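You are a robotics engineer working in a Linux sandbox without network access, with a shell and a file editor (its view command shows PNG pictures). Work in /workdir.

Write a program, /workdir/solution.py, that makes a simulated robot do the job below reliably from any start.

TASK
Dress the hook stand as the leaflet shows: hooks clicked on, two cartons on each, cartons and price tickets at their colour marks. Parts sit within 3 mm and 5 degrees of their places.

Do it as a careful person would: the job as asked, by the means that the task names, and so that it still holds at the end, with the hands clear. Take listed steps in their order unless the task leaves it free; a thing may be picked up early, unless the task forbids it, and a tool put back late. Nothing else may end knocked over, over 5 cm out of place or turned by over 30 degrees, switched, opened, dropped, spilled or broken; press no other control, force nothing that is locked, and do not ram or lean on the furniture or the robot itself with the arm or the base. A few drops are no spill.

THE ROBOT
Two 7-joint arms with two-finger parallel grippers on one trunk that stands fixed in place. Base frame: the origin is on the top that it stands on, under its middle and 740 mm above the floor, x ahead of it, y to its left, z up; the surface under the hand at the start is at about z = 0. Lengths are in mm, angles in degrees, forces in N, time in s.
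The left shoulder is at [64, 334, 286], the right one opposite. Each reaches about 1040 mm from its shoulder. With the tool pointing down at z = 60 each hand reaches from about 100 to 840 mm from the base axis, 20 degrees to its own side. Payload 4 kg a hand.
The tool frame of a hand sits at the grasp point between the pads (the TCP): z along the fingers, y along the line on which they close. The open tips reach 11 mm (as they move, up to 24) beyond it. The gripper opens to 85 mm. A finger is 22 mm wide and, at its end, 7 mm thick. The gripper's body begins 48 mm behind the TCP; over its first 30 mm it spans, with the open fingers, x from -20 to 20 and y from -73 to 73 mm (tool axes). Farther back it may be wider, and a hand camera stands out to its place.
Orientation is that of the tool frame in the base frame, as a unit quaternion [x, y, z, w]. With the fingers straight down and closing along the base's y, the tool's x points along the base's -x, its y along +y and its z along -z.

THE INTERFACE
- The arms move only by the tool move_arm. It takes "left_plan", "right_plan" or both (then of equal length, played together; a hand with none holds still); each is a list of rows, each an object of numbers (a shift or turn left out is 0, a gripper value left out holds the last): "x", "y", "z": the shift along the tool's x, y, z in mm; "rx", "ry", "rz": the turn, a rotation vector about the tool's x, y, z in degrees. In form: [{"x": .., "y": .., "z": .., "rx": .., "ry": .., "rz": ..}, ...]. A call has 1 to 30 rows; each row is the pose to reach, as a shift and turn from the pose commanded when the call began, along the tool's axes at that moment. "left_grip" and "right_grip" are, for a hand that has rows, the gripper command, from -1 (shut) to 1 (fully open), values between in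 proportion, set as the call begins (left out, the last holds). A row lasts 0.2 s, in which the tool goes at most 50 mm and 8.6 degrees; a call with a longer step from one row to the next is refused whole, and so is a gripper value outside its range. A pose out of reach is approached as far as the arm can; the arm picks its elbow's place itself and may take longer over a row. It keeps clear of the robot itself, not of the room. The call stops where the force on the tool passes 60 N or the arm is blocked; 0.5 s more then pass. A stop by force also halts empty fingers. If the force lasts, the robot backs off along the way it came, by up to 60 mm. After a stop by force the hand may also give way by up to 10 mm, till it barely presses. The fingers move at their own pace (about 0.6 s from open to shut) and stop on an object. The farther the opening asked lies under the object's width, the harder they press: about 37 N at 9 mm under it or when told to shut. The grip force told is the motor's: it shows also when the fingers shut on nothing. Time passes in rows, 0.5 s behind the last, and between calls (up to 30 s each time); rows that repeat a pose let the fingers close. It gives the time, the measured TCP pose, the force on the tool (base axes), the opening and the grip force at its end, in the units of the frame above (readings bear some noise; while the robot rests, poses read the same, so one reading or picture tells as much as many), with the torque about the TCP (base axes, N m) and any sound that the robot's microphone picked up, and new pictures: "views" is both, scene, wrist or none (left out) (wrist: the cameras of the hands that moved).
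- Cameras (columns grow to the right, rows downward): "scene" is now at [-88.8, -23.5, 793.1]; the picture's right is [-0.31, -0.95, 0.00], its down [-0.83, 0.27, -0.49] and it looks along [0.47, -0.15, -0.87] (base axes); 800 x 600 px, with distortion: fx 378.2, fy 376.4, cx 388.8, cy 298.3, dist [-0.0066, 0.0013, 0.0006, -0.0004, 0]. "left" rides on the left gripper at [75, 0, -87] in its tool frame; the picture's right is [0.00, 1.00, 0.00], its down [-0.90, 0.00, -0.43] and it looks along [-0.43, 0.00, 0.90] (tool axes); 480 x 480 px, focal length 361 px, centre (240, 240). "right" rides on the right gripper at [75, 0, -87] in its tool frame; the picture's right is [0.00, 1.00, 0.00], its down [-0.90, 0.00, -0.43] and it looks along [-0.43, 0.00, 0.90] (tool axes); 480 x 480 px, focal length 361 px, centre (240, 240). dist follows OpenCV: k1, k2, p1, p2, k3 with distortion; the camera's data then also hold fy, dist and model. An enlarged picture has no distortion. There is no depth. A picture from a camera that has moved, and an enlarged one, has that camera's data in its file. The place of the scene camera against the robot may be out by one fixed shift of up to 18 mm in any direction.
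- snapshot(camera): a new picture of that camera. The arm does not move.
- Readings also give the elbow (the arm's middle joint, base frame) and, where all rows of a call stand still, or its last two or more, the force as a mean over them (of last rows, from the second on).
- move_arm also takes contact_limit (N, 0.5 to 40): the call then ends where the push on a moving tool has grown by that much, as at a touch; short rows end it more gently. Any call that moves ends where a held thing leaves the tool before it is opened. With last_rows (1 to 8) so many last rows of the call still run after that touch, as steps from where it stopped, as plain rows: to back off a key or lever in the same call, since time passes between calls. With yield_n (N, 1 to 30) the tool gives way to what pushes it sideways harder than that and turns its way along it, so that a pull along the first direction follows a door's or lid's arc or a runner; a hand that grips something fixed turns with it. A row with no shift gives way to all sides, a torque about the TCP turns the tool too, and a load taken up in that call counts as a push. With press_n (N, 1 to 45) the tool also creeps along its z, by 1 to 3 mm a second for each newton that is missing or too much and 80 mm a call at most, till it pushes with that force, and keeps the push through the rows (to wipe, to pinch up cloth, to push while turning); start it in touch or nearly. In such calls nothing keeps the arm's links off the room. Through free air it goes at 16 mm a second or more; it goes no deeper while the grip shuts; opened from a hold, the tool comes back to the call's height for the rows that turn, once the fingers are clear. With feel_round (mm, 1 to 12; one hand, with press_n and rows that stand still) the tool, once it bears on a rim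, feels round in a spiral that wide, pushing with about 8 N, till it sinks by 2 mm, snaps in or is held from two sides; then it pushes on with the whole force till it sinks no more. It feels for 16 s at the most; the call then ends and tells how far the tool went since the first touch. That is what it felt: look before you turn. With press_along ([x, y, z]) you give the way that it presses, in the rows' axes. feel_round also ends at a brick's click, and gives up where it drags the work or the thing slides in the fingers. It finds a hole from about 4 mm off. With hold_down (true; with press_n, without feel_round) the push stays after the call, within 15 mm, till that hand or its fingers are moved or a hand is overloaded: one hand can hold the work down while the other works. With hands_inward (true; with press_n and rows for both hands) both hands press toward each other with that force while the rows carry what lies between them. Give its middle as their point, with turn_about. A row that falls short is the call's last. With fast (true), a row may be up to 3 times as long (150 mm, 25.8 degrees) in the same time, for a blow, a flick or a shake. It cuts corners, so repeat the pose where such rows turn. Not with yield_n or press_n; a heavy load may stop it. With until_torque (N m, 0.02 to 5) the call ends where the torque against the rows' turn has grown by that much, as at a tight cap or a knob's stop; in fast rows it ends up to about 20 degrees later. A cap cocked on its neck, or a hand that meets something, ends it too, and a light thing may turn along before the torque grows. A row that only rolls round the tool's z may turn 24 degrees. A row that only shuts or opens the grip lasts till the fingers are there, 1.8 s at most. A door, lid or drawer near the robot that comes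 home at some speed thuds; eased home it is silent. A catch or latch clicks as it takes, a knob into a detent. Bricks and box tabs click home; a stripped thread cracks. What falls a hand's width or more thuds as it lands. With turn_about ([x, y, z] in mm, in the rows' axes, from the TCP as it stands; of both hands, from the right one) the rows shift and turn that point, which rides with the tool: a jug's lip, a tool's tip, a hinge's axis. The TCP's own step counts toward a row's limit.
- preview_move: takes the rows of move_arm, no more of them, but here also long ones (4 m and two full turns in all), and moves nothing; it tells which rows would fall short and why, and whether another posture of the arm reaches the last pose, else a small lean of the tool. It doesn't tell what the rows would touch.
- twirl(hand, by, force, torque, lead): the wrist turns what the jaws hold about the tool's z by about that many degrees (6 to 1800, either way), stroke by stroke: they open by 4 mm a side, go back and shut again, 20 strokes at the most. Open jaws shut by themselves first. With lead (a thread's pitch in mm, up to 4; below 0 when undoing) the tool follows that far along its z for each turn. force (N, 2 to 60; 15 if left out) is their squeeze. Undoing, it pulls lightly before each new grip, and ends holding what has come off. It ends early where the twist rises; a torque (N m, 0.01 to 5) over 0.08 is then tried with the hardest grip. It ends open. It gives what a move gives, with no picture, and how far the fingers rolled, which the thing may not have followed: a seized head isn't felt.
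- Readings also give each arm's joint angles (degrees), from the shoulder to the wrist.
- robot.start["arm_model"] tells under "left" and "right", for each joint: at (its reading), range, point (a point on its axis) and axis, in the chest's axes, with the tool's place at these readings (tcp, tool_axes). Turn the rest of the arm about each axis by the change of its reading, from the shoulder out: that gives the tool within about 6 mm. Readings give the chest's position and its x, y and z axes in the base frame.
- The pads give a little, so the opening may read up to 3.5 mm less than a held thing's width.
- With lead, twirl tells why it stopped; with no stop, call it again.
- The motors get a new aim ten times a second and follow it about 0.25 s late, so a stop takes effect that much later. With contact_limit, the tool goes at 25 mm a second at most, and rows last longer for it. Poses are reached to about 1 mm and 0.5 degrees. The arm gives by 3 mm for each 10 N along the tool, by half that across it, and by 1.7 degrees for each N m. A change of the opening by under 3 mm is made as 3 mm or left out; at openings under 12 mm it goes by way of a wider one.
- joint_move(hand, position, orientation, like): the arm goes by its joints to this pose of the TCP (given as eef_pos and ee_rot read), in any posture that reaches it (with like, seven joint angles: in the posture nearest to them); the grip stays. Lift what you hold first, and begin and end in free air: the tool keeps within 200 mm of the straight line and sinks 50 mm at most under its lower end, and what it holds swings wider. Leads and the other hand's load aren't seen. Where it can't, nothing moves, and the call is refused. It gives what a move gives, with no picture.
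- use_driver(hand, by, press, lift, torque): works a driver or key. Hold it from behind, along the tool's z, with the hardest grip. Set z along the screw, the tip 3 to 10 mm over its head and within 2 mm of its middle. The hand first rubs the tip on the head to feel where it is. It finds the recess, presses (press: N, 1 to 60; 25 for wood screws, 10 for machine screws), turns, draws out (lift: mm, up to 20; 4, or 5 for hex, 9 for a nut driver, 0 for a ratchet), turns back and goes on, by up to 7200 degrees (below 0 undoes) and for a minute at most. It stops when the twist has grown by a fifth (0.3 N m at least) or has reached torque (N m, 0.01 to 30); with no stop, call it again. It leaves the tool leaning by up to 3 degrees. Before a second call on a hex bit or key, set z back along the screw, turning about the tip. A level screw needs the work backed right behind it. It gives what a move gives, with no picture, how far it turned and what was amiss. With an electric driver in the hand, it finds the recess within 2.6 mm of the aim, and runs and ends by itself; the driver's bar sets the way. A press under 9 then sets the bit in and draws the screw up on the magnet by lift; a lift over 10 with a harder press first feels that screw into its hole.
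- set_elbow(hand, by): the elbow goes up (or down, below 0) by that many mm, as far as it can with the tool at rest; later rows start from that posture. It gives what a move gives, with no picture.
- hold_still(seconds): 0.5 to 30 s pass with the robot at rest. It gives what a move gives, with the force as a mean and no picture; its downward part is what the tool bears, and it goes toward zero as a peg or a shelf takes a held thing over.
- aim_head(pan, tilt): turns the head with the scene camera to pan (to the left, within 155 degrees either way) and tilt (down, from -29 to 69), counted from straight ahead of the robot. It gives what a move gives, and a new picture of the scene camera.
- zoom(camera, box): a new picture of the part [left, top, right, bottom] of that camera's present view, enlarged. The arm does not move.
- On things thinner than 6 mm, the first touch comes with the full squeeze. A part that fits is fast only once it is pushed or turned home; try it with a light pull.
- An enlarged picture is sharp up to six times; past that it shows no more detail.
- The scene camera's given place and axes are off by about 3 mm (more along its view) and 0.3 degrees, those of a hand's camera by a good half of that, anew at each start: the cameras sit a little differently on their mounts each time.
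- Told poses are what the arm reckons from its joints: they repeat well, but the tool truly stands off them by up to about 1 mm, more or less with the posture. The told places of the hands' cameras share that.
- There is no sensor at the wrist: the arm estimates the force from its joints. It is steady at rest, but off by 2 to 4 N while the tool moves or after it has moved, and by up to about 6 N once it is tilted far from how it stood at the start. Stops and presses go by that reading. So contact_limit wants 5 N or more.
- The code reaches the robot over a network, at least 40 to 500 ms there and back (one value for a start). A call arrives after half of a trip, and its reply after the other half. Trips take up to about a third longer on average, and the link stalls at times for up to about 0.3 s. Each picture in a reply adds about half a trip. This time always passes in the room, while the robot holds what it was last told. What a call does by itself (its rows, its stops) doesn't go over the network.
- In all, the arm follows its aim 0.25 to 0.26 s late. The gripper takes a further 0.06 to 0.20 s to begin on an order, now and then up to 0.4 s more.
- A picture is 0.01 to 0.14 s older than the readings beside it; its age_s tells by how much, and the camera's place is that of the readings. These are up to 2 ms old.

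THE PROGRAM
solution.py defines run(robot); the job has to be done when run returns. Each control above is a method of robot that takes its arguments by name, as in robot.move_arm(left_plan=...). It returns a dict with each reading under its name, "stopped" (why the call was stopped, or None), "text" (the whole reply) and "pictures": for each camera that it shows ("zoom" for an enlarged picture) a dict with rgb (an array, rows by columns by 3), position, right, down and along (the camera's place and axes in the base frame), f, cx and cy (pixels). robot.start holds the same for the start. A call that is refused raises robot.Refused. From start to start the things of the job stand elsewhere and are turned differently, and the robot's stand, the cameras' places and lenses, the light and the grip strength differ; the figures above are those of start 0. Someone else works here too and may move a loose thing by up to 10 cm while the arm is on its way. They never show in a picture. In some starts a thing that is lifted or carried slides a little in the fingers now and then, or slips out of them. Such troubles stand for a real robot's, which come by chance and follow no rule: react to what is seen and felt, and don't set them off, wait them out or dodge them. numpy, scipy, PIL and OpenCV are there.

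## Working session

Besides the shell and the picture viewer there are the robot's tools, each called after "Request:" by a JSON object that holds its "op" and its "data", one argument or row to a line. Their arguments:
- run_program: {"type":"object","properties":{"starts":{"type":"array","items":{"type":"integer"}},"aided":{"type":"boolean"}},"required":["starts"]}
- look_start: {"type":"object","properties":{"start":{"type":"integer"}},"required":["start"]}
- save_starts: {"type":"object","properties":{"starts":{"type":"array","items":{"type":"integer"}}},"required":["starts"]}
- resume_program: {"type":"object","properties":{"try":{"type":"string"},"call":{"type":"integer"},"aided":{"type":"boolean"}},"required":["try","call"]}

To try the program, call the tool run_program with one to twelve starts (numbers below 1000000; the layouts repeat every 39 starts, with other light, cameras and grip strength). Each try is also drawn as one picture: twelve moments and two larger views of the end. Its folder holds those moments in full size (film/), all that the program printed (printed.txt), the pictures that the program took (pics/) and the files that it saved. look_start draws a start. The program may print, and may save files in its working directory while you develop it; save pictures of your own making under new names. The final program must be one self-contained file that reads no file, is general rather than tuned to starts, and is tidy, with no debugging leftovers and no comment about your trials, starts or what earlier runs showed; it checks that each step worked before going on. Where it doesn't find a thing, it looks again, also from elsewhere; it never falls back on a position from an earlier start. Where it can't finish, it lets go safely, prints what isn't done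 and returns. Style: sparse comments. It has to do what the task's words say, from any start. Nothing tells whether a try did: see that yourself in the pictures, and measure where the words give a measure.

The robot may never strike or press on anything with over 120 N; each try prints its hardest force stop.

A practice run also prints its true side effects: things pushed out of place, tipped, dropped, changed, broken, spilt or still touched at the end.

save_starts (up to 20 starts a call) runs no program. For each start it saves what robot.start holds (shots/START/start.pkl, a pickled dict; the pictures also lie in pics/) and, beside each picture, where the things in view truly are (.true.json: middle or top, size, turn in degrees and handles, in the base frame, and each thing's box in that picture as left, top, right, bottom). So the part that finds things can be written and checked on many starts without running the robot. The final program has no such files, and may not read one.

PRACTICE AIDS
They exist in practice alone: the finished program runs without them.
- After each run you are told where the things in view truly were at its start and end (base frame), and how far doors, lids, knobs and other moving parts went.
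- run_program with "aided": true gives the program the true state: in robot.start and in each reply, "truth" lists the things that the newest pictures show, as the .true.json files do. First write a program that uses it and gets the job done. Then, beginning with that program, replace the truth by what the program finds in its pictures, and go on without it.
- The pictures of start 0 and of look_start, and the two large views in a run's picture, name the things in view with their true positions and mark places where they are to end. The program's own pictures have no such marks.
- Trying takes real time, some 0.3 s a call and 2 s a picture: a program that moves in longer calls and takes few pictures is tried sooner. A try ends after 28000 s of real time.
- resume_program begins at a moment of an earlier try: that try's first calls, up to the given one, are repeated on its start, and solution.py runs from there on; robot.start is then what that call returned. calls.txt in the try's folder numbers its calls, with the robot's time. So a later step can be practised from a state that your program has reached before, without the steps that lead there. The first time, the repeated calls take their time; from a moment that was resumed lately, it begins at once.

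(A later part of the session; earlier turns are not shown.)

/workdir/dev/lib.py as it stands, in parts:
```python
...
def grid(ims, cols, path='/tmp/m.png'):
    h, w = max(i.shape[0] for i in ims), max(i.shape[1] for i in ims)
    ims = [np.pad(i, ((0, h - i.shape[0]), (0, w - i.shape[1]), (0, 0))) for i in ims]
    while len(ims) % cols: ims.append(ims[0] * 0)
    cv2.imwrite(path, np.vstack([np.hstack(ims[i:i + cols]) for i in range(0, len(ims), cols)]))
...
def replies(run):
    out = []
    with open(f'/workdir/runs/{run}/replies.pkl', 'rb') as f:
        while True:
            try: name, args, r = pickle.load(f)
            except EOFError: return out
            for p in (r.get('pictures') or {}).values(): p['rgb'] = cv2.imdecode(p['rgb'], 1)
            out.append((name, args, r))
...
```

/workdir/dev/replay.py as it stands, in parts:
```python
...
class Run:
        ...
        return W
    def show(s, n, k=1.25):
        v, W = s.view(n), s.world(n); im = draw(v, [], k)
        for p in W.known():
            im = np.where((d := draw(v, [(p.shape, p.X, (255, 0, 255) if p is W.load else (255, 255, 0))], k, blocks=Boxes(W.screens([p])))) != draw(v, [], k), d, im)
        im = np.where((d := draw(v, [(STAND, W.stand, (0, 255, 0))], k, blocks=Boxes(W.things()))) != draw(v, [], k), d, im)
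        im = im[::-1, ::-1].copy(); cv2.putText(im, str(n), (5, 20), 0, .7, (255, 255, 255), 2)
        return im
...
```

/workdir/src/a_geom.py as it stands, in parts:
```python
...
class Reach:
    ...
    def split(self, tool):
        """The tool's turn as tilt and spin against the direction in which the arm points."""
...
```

```bash
cd /workdir && grep -v "stand \[" runs/013_start2/trace.txt | cut -c1-150 | awk '/back red/{f=1} f' | grep -v travel
```

```text
[ 80  193.4] ===== back red carton
[ 80  193.4] take red [329.2, -604.6, -0.8, 53.3, 0.1, 0.0] worth 24.0 lean [0.0, 20.0, 180.0] 76 None
[ 81  197.2]   part [329.3, -604.4, -1.0, 53.3, -0.1, 0.0] [  0.99 135.     0.91] 0.3
[ 83  202.5]   gap 51.6 [1.  0.1]
[ 86  207.2]   load [-1.4, -0.6, -6.5, 0.0, 1.4, -0.1] [  0.98 121.     0.9 ]
[ 87  209.6]   load [0.1, -0.0, 0.1, -0.0, 0.2, -0.0] [  0.94 120.     0.9 ]
[ 87  209.6]   line up [0.3, 0.2, -0.9, -0.3, 0.2, 0.0] 1.2
[ 88  213.6]   load [-0.1, -0.0, -0.0, 0.0, 0.1, -0.0] [  0.93 120.     0.74]
[ 88  213.6]   line up [0.5, -0.6, 0.4, 0.2, -0.2, -0.1] 1.0
[ 91  218.2]   examine [-0.4, 0.3, -3.6, -0.1, -2.1, 0.2] [  0.93 133.     0.65]
[ 91  218.2] ===== back green carton
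[ 91  218.2] take green [242.4, -649.2, -1.2, -81.5, 0.1, 0.1] worth 24.0 lean [0.0, 20.0, 180.0] 76 None
[ 92  221.5]   part [243.5, -648.0, -0.6, 98.2, -0.1, 0.1] [  0.94 135.     0.82] 2.1
[ 94  227.0]   gap 50.8 [1.5 0.5]
[ 97  232.6]   load [-0.3, -0.9, -0.9, -0.1, 0.4, -0.4] [  0.97 120.     0.8 ]
[ 98  234.7]   load [0.0, 0.1, -0.0, -0.0, -0.1, 0.0] [  0.98 120.     0.81]
[ 98  234.7]   line up [0.1, -1.4, 0.2, -0.1, 0.1, -0.1] 1.4
[ 99  238.8]   load [-0.1, -0.0, -0.0, 0.0, 0.1, 0.0] [  0.85 120.     0.63]
[ 99  238.8]   line up [-0.1, -0.0, 0.3, -0.1, 0.1, -0.1] 0.4
[102  243.8]   examine [-0.9, 0.3, -4.9, -0.4, -2.6, 0.1] [  0.94 137.     0.63]
[102  243.8] ===== back blue carton
[102  243.8] take blue [332.1, -772.3, -0.5, -0.8, 0.2, -0.2] worth 24.0 lean [0.0, 20.0, 180.0] 76 None
[103  247.3]   part [331.1, -772.5, -1.0, -0.8, 0.1, 0.1] [  1.  135.    0.9] 1.5
[105  253.8]   gap 52.0 [0.6 0.2]
[108  259.7]   load [-0.3, -0.7, 0.2, 0.1, 0.4, -0.2] [  0.95 120.     0.91]
[109  261.8]   load [0.1, 0.1, -0.0, 0.1, -0.2, 0.1] [  0.95 120.     0.9 ]
[109  261.8]   line up [-0.8, -0.4, 0.3, 0.3, 0.1, -0.1] 1.1
[110  265.8]   load [-0.3, -0.0, -0.1, -0.0, 0.4, 0.0] [  0.87 120.     0.86]
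[110  265.8]   line up [0.5, -0.5, -0.6, -0.1, 0.3, 0.1] 1.4
[113  270.4]   examine [0.9, 0.6, -1.9, -0.1, -1.4, 0.2] [  0.95 133.     0.87]
[113  270.4] ===== back yellow carton
[113  270.4] take yellow [273.9, -535.3, -0.1, -76.3, 0.3, -0.2] worth 24.0 lean [0.0, 20.0, 180.0] 76 None
[114  273.8]   part [273.8, -534.5, -0.7, 104.7, -0.2, 0.1] [  0.98 134.     1.  ] 1.6
[116  278.9]   gap 52.0 [1.3 0.3]
[120  285.8]   load [0.1, -0.5, -0.3, -0.0, -0.0, 0.0] [  0.98 119.     0.99]
[121  287.7]   load [0.0, -0.0, -0.0, 0.0, -0.1, -0.0] [  0.92 119.     0.99]
[121  287.7]   line up [-0.1, -0.7, -0.3, 0.3, -0.3, -0.3] 1.0
[122  291.8]   load [-0.1, 0.1, 0.1, -0.0, 0.2, 0.1] [  0.87 119.     0.8 ]
[122  291.8]   line up [0.1, -0.1, 0.5, -0.2, 0.2, 0.4] 1.2
[125  296.4]   examine [1.0, 0.5, -2.1, -0.0, -1.7, 0.1] [  0.91 135.     0.66]
[125  296.4] ===== front red carton
[126  300.6]   found 372 green [347.9, 48.4, -0.2, 53.7, 0.0, -0.0] [  0.96 117.     0.88]
[126  300.6] hunt [ 220. -260.   20.] 13
[127  305.8] hunt [  40. -420.   20.] 13
[129  313.6] hunt [ 360. -480.   20.] 13
[130  318.9]   found 372 red [233.7, 206.7, -0.1, 172.1, 0.9, -0.1] [ 0.96 57.    1.  ]
[130  318.9]   found 372 blue [308.0, 106.4, 0.3, 76.6, 0.1, -0.0] [  0.98 120.     0.85]
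[130  318.9] hunt [100.  40.  20.] 15
[130  318.9] take red [233.7, 206.7, -0.1, -7.9, -0.9, 0.1] worth 24.0 lean [0.0, 20.0, 180.0] 76 None
[132  325.4]   part [232.5, 207.5, -0.9, 172.3, -0.0, -0.0] [  1.   135.     0.91] 1.9
[134  330.7]   gap 50.8 [0.6 0.3]
[137  336.9]   load [0.4, -0.6, 0.2, 0.1, 0.3, -0.2] [  0.89 120.     0.94]
[138  338.9]   load [-0.0, -0.0, -0.0, 0.1, -0.0, -0.0] [  0.77 120.     0.94]
[138  338.9]   line up [0.4, 0.1, 0.0, 0.4, 0.1, -0.1] 0.8
[139  342.1]   load [-0.3, -0.0, -0.4, 0.0, -0.2, -0.0] [  0.66 120.     0.93]
[139  342.1]   line up [0.5, 1.1, -1.1, -0.1, -0.3, 0.4] 1.8
[142  347.2]   examine [0.0, 0.1, -4.0, -0.0, -2.7, 0.1] [  0.61 137.     0.84]
[142  347.2] ===== front green carton
[142  347.2] take green [347.9, 48.4, -0.2, 53.7, 0.0, -0.0] worth 2.0 lean [0.0, 0.0, 180.0] 76 [180.0, 60.0, 0.0, -0.0, 0.0, 0.0]
[144  352.0]   part [346.9, 48.4, -0.9, 54.1, -0.1, -0.0] [ 0.99 98.    0.9 ] 1.5
[146  357.1]   gap 49.7 [1.3 0.4]
[149  361.7]   load [0.5, -0.3, -1.1, 0.1, 0.0, 0.2] [  0.91 130.     0.87]
[154  368.6] ===== front green carton
[154  368.6] take green [180.0, 60.0, 0.0, -0.0, 0.0, 0.0] worth 24.0 lean [0.0, 20.0, 180.0] 76 None
[155  370.4]   part [180.4, 58.8, -1.8, -0.2, -0.3, -0.9] [  0.72 135.     0.86] 2.5
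[157  375.6]   !  ['heard: crack']
[157  375.6]   gap 48.8 [0.7 0.3]
[160  381.1]   load [0.5, -0.2, 0.7, 0.0, 0.4, 0.4] [  0.91 121.     0.81]
[161  383.1]   load [0.1, 0.2, -0.1, -0.0, -0.1, 0.1] [  0.76 121.     0.83]
[161  383.1]   line up [-0.8, 1.5, -0.3, -0.3, 0.2, 0.6] 1.9
[162  386.4]   load [-0.2, -0.0, -0.0, -0.1, 0.0, 0.0] [  0.68 120.     0.8 ]
[162  386.4]   line up [-0.1, -0.3, -0.1, 0.2, -0.1, -0.1] 0.5
[165  391.8]   examine [-3.1, -0.1, -10.8, -0.2, -4.0, 0.1] [  0.62 137.     0.82]
[165  391.8] ===== front blue carton
[165  391.8] take blue [307.5, 106.9, -0.3, 77.0, -0.1, 0.0] worth 24.0 lean [0.0, 20.0, 180.0] 76 None
[166  395.3]   part [307.7, 105.7, -1.0, 76.7, 0.0, -0.0] [  1.   134.     0.93] 1.5
[168  400.3]   gap 50.8 [1.2 0.5]
[171  405.8]   load [-0.2, -0.2, -0.4, -0.0, 0.1, 0.4] [  0.88 121.     0.92]
[172  407.8]   load [0.1, 0.2, -0.1, -0.1, -0.2, 0.1] [  0.79 121.     0.92]
[172  407.8]   line up [-0.5, 0.3, -0.2, -0.2, -0.1, 0.2] 0.7
[173  411.1]   load [-0.0, 0.0, 0.0, -0.1, 0.1, 0.1] [  0.69 121.     0.91]
[173  411.1]   line up [0.6, 0.8, 0.3, 0.2, -0.0, 0.2] 1.0
[176  416.6]   examine [0.2, -0.1, -4.9, 0.2, -2.8, 0.1] [  0.64 137.     0.9 ]
[176  416.6] ===== front yellow carton
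[177  420.9] hunt [ 220. -260.   20.] 15
[179  429.0] hunt [ 280. -460.   20.] 15
[181  435.7] hunt [ -20. -380.   20.] 15
[183  444.1] hunt [80. 40. 20.] 15
[183  444.1] hunt no clear way
[186  457.6] hunt [ -60. -480.   20.] 15
[186  457.6] hunt no clear way
[188  469.2] hunt [-100.  -40.   20.] 15
[189  474.3] hunt [  80. -340.   20.] 15
[191  481.1] hunt [  20. -720.   20.] 15
[193  490.3]   found 372 yellow [312.3, 296.3, -0.4, 82.7, -0.3, 0.0] [ 1. 48.  1.]
[193  490.3] hunt [320. 240.  20.] 16
[193  490.3] take yellow [312.3, 296.3, -0.4, -97.3, 0.3, -0.0] worth 23.0 lean [0.0, 25.0, 180.0] 76 None
[195  498.9]   part [312.1, 296.4, -0.7, 82.8, -0.2, 0.1] [  1. 128.   1.] 0.5
[197  504.1]   gap 50.4 [0.6 0. ]
[200  510.1]   load [-2.3, -0.4, -0.2, -0.0, 0.3, 0.0] [  0.82 121.     1.  ]
[201  512.0]   load [-0.0, 0.0, -0.1, 0.0, -0.0, 0.0] [  0.68 121.     1.  ]
[201  512.0]   line up [-0.6, -0.3, -0.3, 0.1, -0.0, 0.2] 0.9
[202  515.2]   load [0.0, 0.0, 0.0, 0.0, 0.1, 0.0] [  0.81 122.     0.97]
[202  515.2]   line up [0.4, 0.2, 0.2, 0.1, 0.3, -0.2] 1.0
[205  520.1]   examine [-1.3, 0.6, -5.4, 1.0, -3.4, -0.1] [  0.72 128.     0.94]
[205  520.1] ===== red ticket
[205  520.1] take red [2.3, -121.7, 7.3, 175.5, -0.3, -0.2] worth 19.3 lean [0.0, 25.0, 180.0] 60 None
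[207  527.4]   part [2.6, -122.5, 6.8, -4.6, 0.3, 0.2] [ 0.89 54.    0.65] 1.0
[210  534.9]   gap 50.1 [0.4 0.3]
[214  544.0]   load [-2.2, -0.4, -3.1, -0.1, 0.2, 0.1] [ 0.76 78.    0.77]
[215  546.6]   load [0.5, 0.0, -2.3, -0.2, 0.7, 0.0] [ 0.92 79.    0.77]
[215  546.6]   line up [0.3, -0.7, -1.9, -0.2, 0.7, 0.1] 2.2
[216  548.3]   slot False -0.6 [-1.4  0.1  1. ]
[218  551.9]   examine [-0.2, 0.4, 1.3, -0.3, -0.3, 0.3] [ 0.94 54.    0.62]
[218  551.9] ===== green ticket
[218  551.9] take green [75.4, -127.8, 8.6, 178.2, 0.1, 0.9] worth 23.0 lean [0.0, 35.0, 180.0] 72 None
[219  557.9]   part [73.7, -128.3, 7.7, 174.3, 0.2, 0.9] [ 0.85 52.   -0.12] 3.6
[219  557.9] TROUBLE the part is not as it seemed
[219  557.9] ===== green ticket
[219  557.9] hunt no clear way
[221  564.9] hunt [  40. -200.   20.] 15
[222  571.4]   found 168 green [74.3, -126.2, 8.3, -4.5, -0.1, 0.0] [ 0.84 87.    0.86]
[222  571.4] hunt [ 0. 60. 20.] 16
[222  571.4] take green [74.3, -126.2, 8.3, 175.5, 0.1, -0.0] worth 20.6 lean [0.0, 32.5, 180.0] 72 None
[223  576.4]   part [73.9, -127.8, 7.5, -4.3, -0.1, 0.1] [ 0.87 52.   -0.14] 1.9
[223  576.4] TROUBLE the part is not as it seemed
[223  576.4] ===== green ticket
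[223  576.4] hunt no clear way
[224  579.5] hunt [  20. -180.   20.] 15
[226  583.8]   found 168 green [74.1, -127.6, 8.0, -4.7, 0.2, -0.0] [  0.86 121.     0.56]
[226  583.8] hunt [20. 60. 20.] 16
[226  583.8] take green [74.1, -127.6, 8.0, 175.3, -0.2, 0.0] worth 23.1 lean [0.0, 32.5, 180.0] 72 None
[227  588.6]   part [73.8, -127.9, 7.3, -4.3, 0.1, 0.0] [ 0.88 52.   -0.11] 0.9
[227  588.6] TROUBLE the part is not as it seemed
[227  588.6] ===== green ticket
[227  588.6] hunt no clear way
[228  591.8] hunt [  20. -180.   20.] 15
[229  594.6]   found 168 green [74.2, -127.1, 8.3, -4.7, -0.1, -0.0] [  0.87 121.     0.57]
[229  594.6] hunt [20. 60. 20.] 16
[229  594.6] take green [74.2, -127.1, 8.3, 175.3, 0.1, 0.0] worth 22.0 lean [0.0, 32.5, 180.0] 72 None
[229  594.6] TROUBLE no clear way
[229  594.6] ===== green ticket
[229  594.6] take green [74.2, -127.1, 8.3, 175.3, 0.1, 0.0] worth 22.0 lean [0.0, 32.5, 180.0] 72 None
[229  594.6] TROUBLE no clear way
[229  594.6] ===== green ticket
[229  594.6] take green [74.2, -127.1, 8.3, 175.3, 0.1, 0.0] worth 22.0 lean [0.0, 32.5, 180.0] 72 None
[229  594.6] TROUBLE no clear way
```

View /workdir/runs/013_start2/film.png

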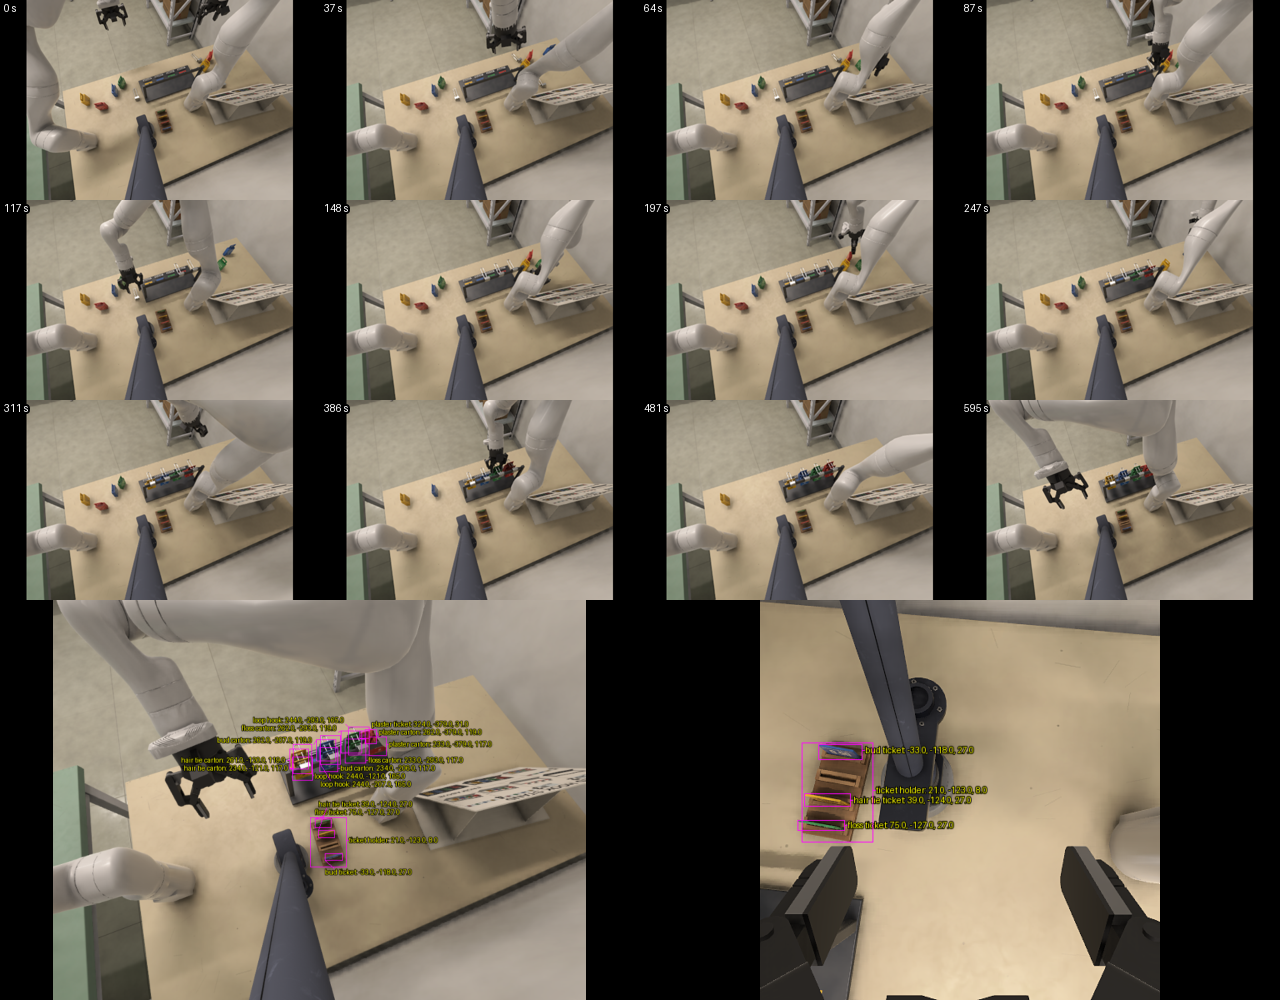

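```bash
cd /workdir && cat > /tmp/g.py <<'E'
import sys; sys.path.insert(0,'dev')
from lib import *
for run in ('013_start1','013_start2'):
    L=replies(run); out=[]
    for i,(n,a,r) in enumerate(L):
        if a.get('right_grip')==-1 and r['right_finger_gap']>40:
            out.append([ (round(L[j][2]['right_finger_gap'],1), round(L[j][2]['right_finger_force'],1)) for j in range(i,min(i+6,len(L))) if 'right_finger_gap' in L[j][2]])
    print(run); [print(' ',o) for o in out]
print(L[157][2]['text'])
E
python3 /tmp/g.py; python3 dev/replay.py 013_start1 137 141 142 143 144 145 2>&1 | tail -3
```

```text
013_start1
  [(52.8, 25.8), (52.8, 25.8), (52.8, 25.9), (52.8, 25.8), (52.8, 25.7), (52.8, 25.8)]
  [(52.8, 24.9), (52.8, 25.4), (52.8, 25.3), (52.8, 25.2), (52.8, 25.9), (52.8, 25.0)]
  [(52.8, 25.1), (52.8, 25.9), (52.8, 25.8), (52.8, 25.3), (52.8, 26.3), (52.8, 25.9)]
  [(52.8, 26.0), (52.8, 26.0), (52.8, 25.9), (52.8, 25.7), (52.8, 25.7), (52.8, 25.3)]
  [(52.8, 25.9), (52.8, 25.8), (52.8, 25.6), (52.8, 25.4), (52.8, 25.5), (52.8, 24.9)]
  [(52.8, 25.5), (52.8, 25.2), (52.8, 26.0), (52.8, 26.1), (52.8, 25.8), (52.8, 25.7)]
  [(52.8, 26.0), (53.3, 24.7), (45.2, 24.1), (45.2, 23.8), (45.2, 24.3), (45.2, 24.2)]
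013_start2
  [(51.6, 41.3), (51.6, 40.9), (51.6, 40.7), (51.2, 41.3), (51.2, 40.5), (51.2, 40.7)]
  [(50.8, 39.4), (50.8, 38.6), (50.8, 39.5), (50.8, 39.1), (50.8, 39.1), (50.8, 39.4)]
  [(52.0, 41.7), (52.0, 41.7), (52.0, 41.6), (52.0, 41.5), (52.0, 41.3), (52.0, 41.6)]
  [(52.0, 41.0), (52.0, 40.8), (52.0, 41.4), (52.0, 40.7), (52.0, 41.3), (52.0, 41.4)]
  [(50.8, 39.7), (50.8, 39.2), (50.8, 38.8), (50.8, 39.4), (50.8, 39.1), (50.8, 39.4)]
  [(49.7, 39.1), (49.7, 39.2), (49.7, 38.9), (49.7, 39.2), (49.7, 39.4), (49.7, 38.9)]
  [(48.8, 40.9), (48.8, 41.4), (48.8, 41.4), (48.8, 41.6), (48.8, 41.0), (48.8, 41.1)]
  [(50.8, 38.8), (50.8, 38.6), (50.8, 38.4), (50.8, 38.9), (50.8, 38.9), (50.8, 38.6)]
  [(50.4, 40.9), (50.4, 40.6), (50.4, 40.6), (50.4, 40.5), (50.4, 40.8), (50.4, 40.6)]
  [(50.1, 42.6), (50.1, 10.7), (50.1, 43.2), (50.1, 43.1), (50.1, 42.1), (50.1, 42.9)]
clock: 375.6
left_eef_pos: [460.0, 330.3, 1019.9]
left_ee_rot: [0.574, -0.004, 0.819, 0.0]
left_force: [1.7, -2.1, 0.1]
left_mean force: [1.72, -2.03, 0.12]
left_torque: [0.22, 0.25, 0.22]
left_finger_gap: 85.2
left_finger_force: 0.1
left_joint angles: [3.4, -15.5, 2.1, 60.2, 1.8, 25.4, -0.4]
left_elbow: [-52.1, 342.1, 691.1]
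right_eef_pos: [183.8, 60.2, 66.7]
right_ee_rot: [0.985, -0.002, -0.171, 0.005]
right_force: [-0.2, 0.0, 0.3]
right_mean force: [-0.18, -0.43, 0.3]
right_torque: [0.18, 0.03, -0.02]
right_finger_gap: 48.8
right_finger_force: 40.9
right_joint angles: [53.1, 40.1, -9.8, 103.8, -14.5, 47.6, -50.6]
right_elbow: [227.0, -117.0, 608.0]
right joints allow a turn about the tool's z of: [170.0, -300.0]
chest position: [-0.1, 0.1, 285.8]
chest axes: [[1.0, 0.0, 0.0], [0.0, 1.0, 0.0], [0.0, 0.0, 1.0]]
head pan, tilt: [-20.6, 68.8]
heard: crack
    d = s.snap[n]; v = View(s.log[n][2]['pictures'][d['side']], d['camera'], d['balance'], Arm.fingers_at(d['tool'], d['gap'])); v.d = d
        ~~~~~~^^^
KeyError: 137
```

```bash
cd /workdir && grep -A8 "front blue" runs/013_start1/trace.txt | cut -c1-170; python3 -c "
import sys; sys.path.insert(0,'dev')
from replay import *
r=Run('013_start1'); print(sorted(r.snap)[-12:])
for i in range(138,148): print(i, r.log[i][0], len(r.log[i][1].get('right_plan',[])), r.log[i][2]['right_finger_gap'], r.log[i][2]['right_force'], r.log[i][2]['right_eef_pos'], [l for l in r.log[i][2]['text'].split('\n') if l.startswith(('heard','stop'))])
"; python3 dev/replay.py 013_start1 141 142 143 144 145 146 2>&1 | tail -3
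```

```text
[135  360.9] ===== front blue carton
[135  360.9] take blue [358.7, 67.2, -0.1, 70.1, 0.0, -0.1] worth 24.0 lean [0.0, 20.0, 180.0] 76 None
[136  364.6] travel [359.1, 72.6, 133.1, 70.1, 19.9, 179.9] [2.4 0. ] [ 50.  50. -13.  66.  13.  85.   7.] sag 40
[136  364.6]   part [359.0, 66.7, -0.8, 70.6, -0.1, -0.1] [  1.   135.     0.92] 1.1
[138  370.5]   gap 52.8 [1.6 0.1]
[141  376.9] travel [358.8, -257.5, 267.6, 0.2, 19.9, -179.9] [0.7 0.2] [14. 17.  5. 97. -4. 85. -7.] sag 3
[141  376.9]   load [27.3, -0.1, -2.6, -0.3, -18.7, -0.2] [  0.5  121.     0.84]
[141  376.9] stand [254.1, -299.5, 0.1, -0.0, -0.0, -0.0] [  0.97 114.     1.  ] 55 55.0
[142  379.8]   load [-5.9, -0.1, -4.1, -0.1, 10.0, -0.1] [  0.6  126.     0.92]
[125, 130, 131, 132, 135, 136, 141, 142, 143, 144, 145, 146]
138 move_arm 1 52.8 [-0.7, 0.6, 0.7] [360.9, 69.0, 67.6] []
139 move_arm 2 53.3 [-0.1, -1.2, 0.6] [361.2, 69.1, 87.6] []
140 move_arm 3 45.2 [0.7, -2.0, -1.2] [361.0, 69.0, 185.0] []
141 move_arm 12 45.2 [2.0, -1.9, -0.1] [358.8, -257.5, 267.5] []
142 move_arm 6 45.2 [-0.7, -3.7, 1.3] [355.3, -256.0, 151.5] []
143 move_arm 3 45.2 [1.1, -3.0, 0.7] [348.1, -257.1, 156.7] []
144 move_arm 3 45.2 [5.4, -2.0, -8.1] [343.9, -256.7, 160.3] ['heard: pop']
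145 move_arm 2 45.2 [3.9, -3.5, -14.9] [342.8, -256.7, 160.9] []
146 move_arm 5 45.2 [0.1, -0.1, -0.1] [332.1, -256.1, 160.3] ['heard: snap']
147 move_arm 8 0.0 [1.1, -2.0, 0.7] [344.5, -256.7, 209.3] ['heard: thud', 'stopped in row 4 (right hand): the held thing left the tool; the commanded pose is now the measured one']
```

View /tmp/m.png

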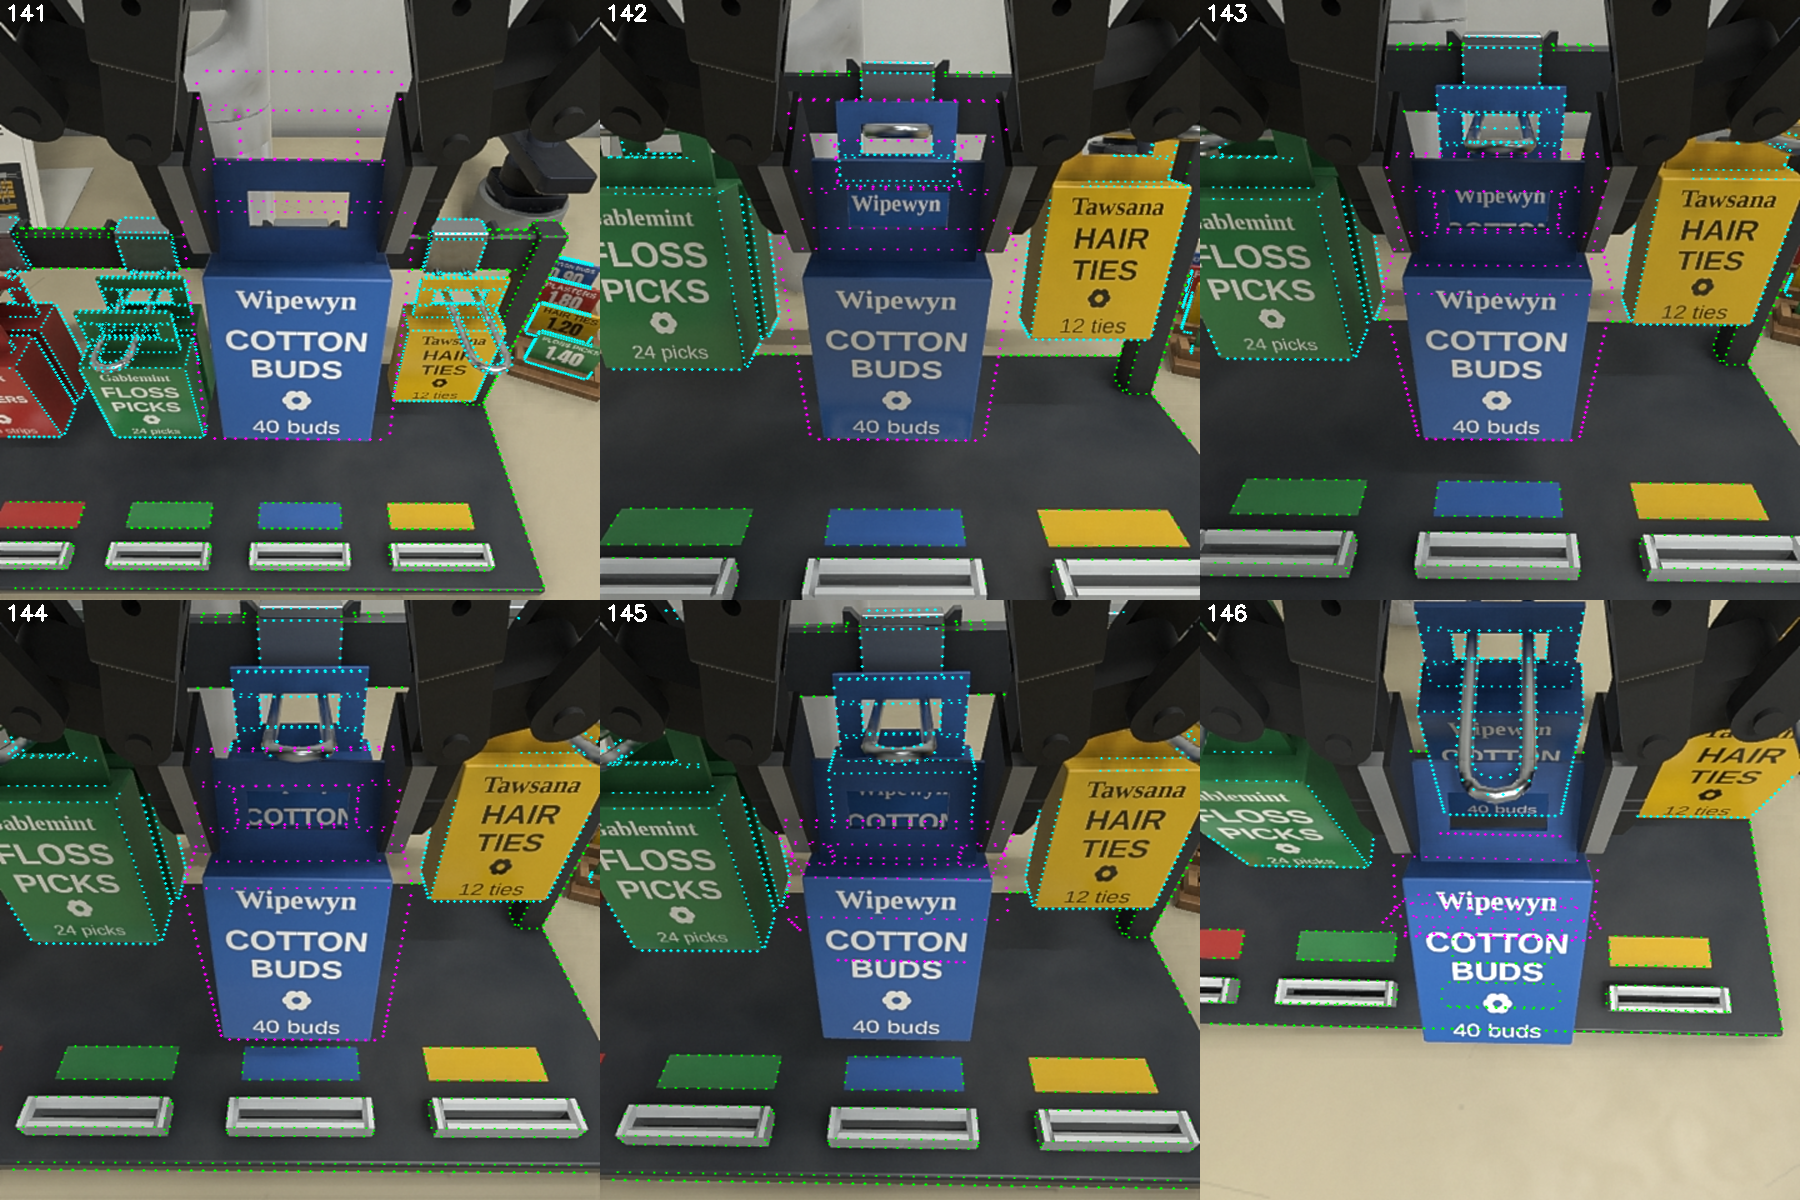

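```bash
cd /workdir && grep examine runs/013_start1/trace.txt | cut -c1-120 | tail -6; python3 -c "
import sys; sys.path.insert(0,'dev')
from replay import *
r=Run('013_start2'); q=Run('013_start0')
grid([r.show(n) for n in (207,215,218,219)]+[q.show(n) for n in (172,173)],3)
"
```

```text
[ 80  212.6]   examine [1.8, 0.5, -0.6, -0.2, -1.2, 0.1] [  0.96 134.     0.64]
[ 91  244.3]   examine [1.5, 1.3, -0.7, 0.1, -1.2, 0.1] [  0.94 133.     0.7 ]
[102  273.6]   examine [1.5, -0.1, -0.8, -0.1, -1.3, 0.1] [  0.95 134.     0.86]
[113  302.8]   examine [1.2, 1.1, -0.6, -0.1, -1.3, 0.1] [  0.95 133.     0.65]
[124  331.4]   examine [1.2, 0.1, -0.7, 0.1, -0.9, 0.1] [  0.6  134.     0.83]
[135  360.9]   examine [1.4, 0.4, -0.5, -0.2, -1.3, 0.0] [  0.67 134.     0.8 ]
left: ['green ticket', 'blue ticket', 'yellow ticket']
replay ended: RuntimeError('load left')Traceback (most recent call last):
  File "<string>", line 5, in <module>
    grid([r.show(n) for n in (207,215,218,219)]+[q.show(n) for n in (172,173)],3)
          ~~~~~~^^^
  File "/workdir/dev/replay.py", line 47, in show
    v, W = s.view(n), s.world(n); im = draw(v, [], k)
           ~~~~~~^^^
  File "/workdir/dev/replay.py", line 37, in view
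    d = s.snap[n]; v = View(s.log[n][2]['pictures'][d['side']], d['camera'], d['balance'], Arm.fingers_at(d['tool'], d['gap'])); v.d = d
        ~~~~~~^^^
KeyError: 207
```

View /tmp/m.png

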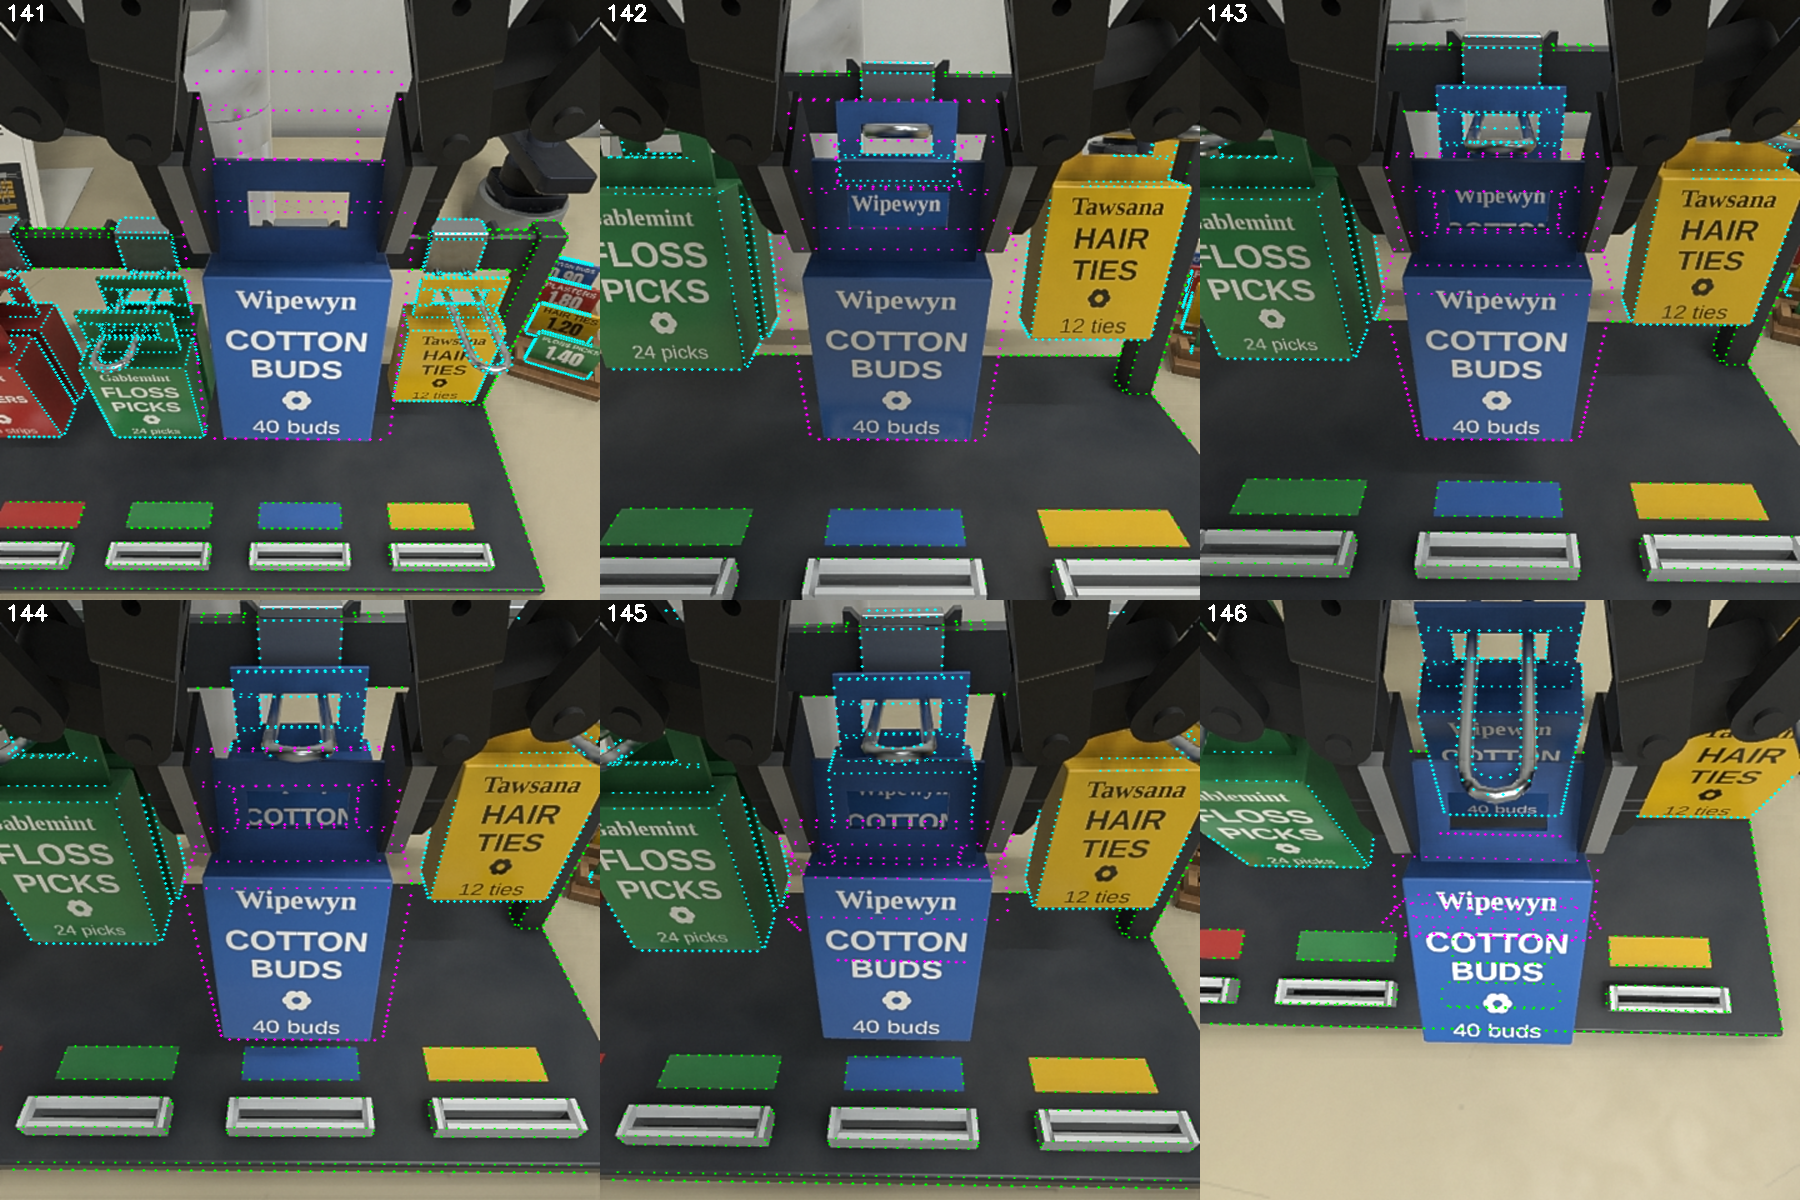

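```bash
cd /workdir && sed -i 's/    def show(s, n, k=1.25):/    def show(s, n, k=1.25):\n        n = max(m for m in s.snap if m <= n)/' dev/replay.py && python3 -c "
import sys; sys.path.insert(0,'dev')
from replay import *
r=Run('013_start2'); q=Run('013_start0')
grid([r.show(n) for n in (207,215,218,219)]+[q.show(n) for n in (172,173)],3)
"
```

```text
(no output)
```

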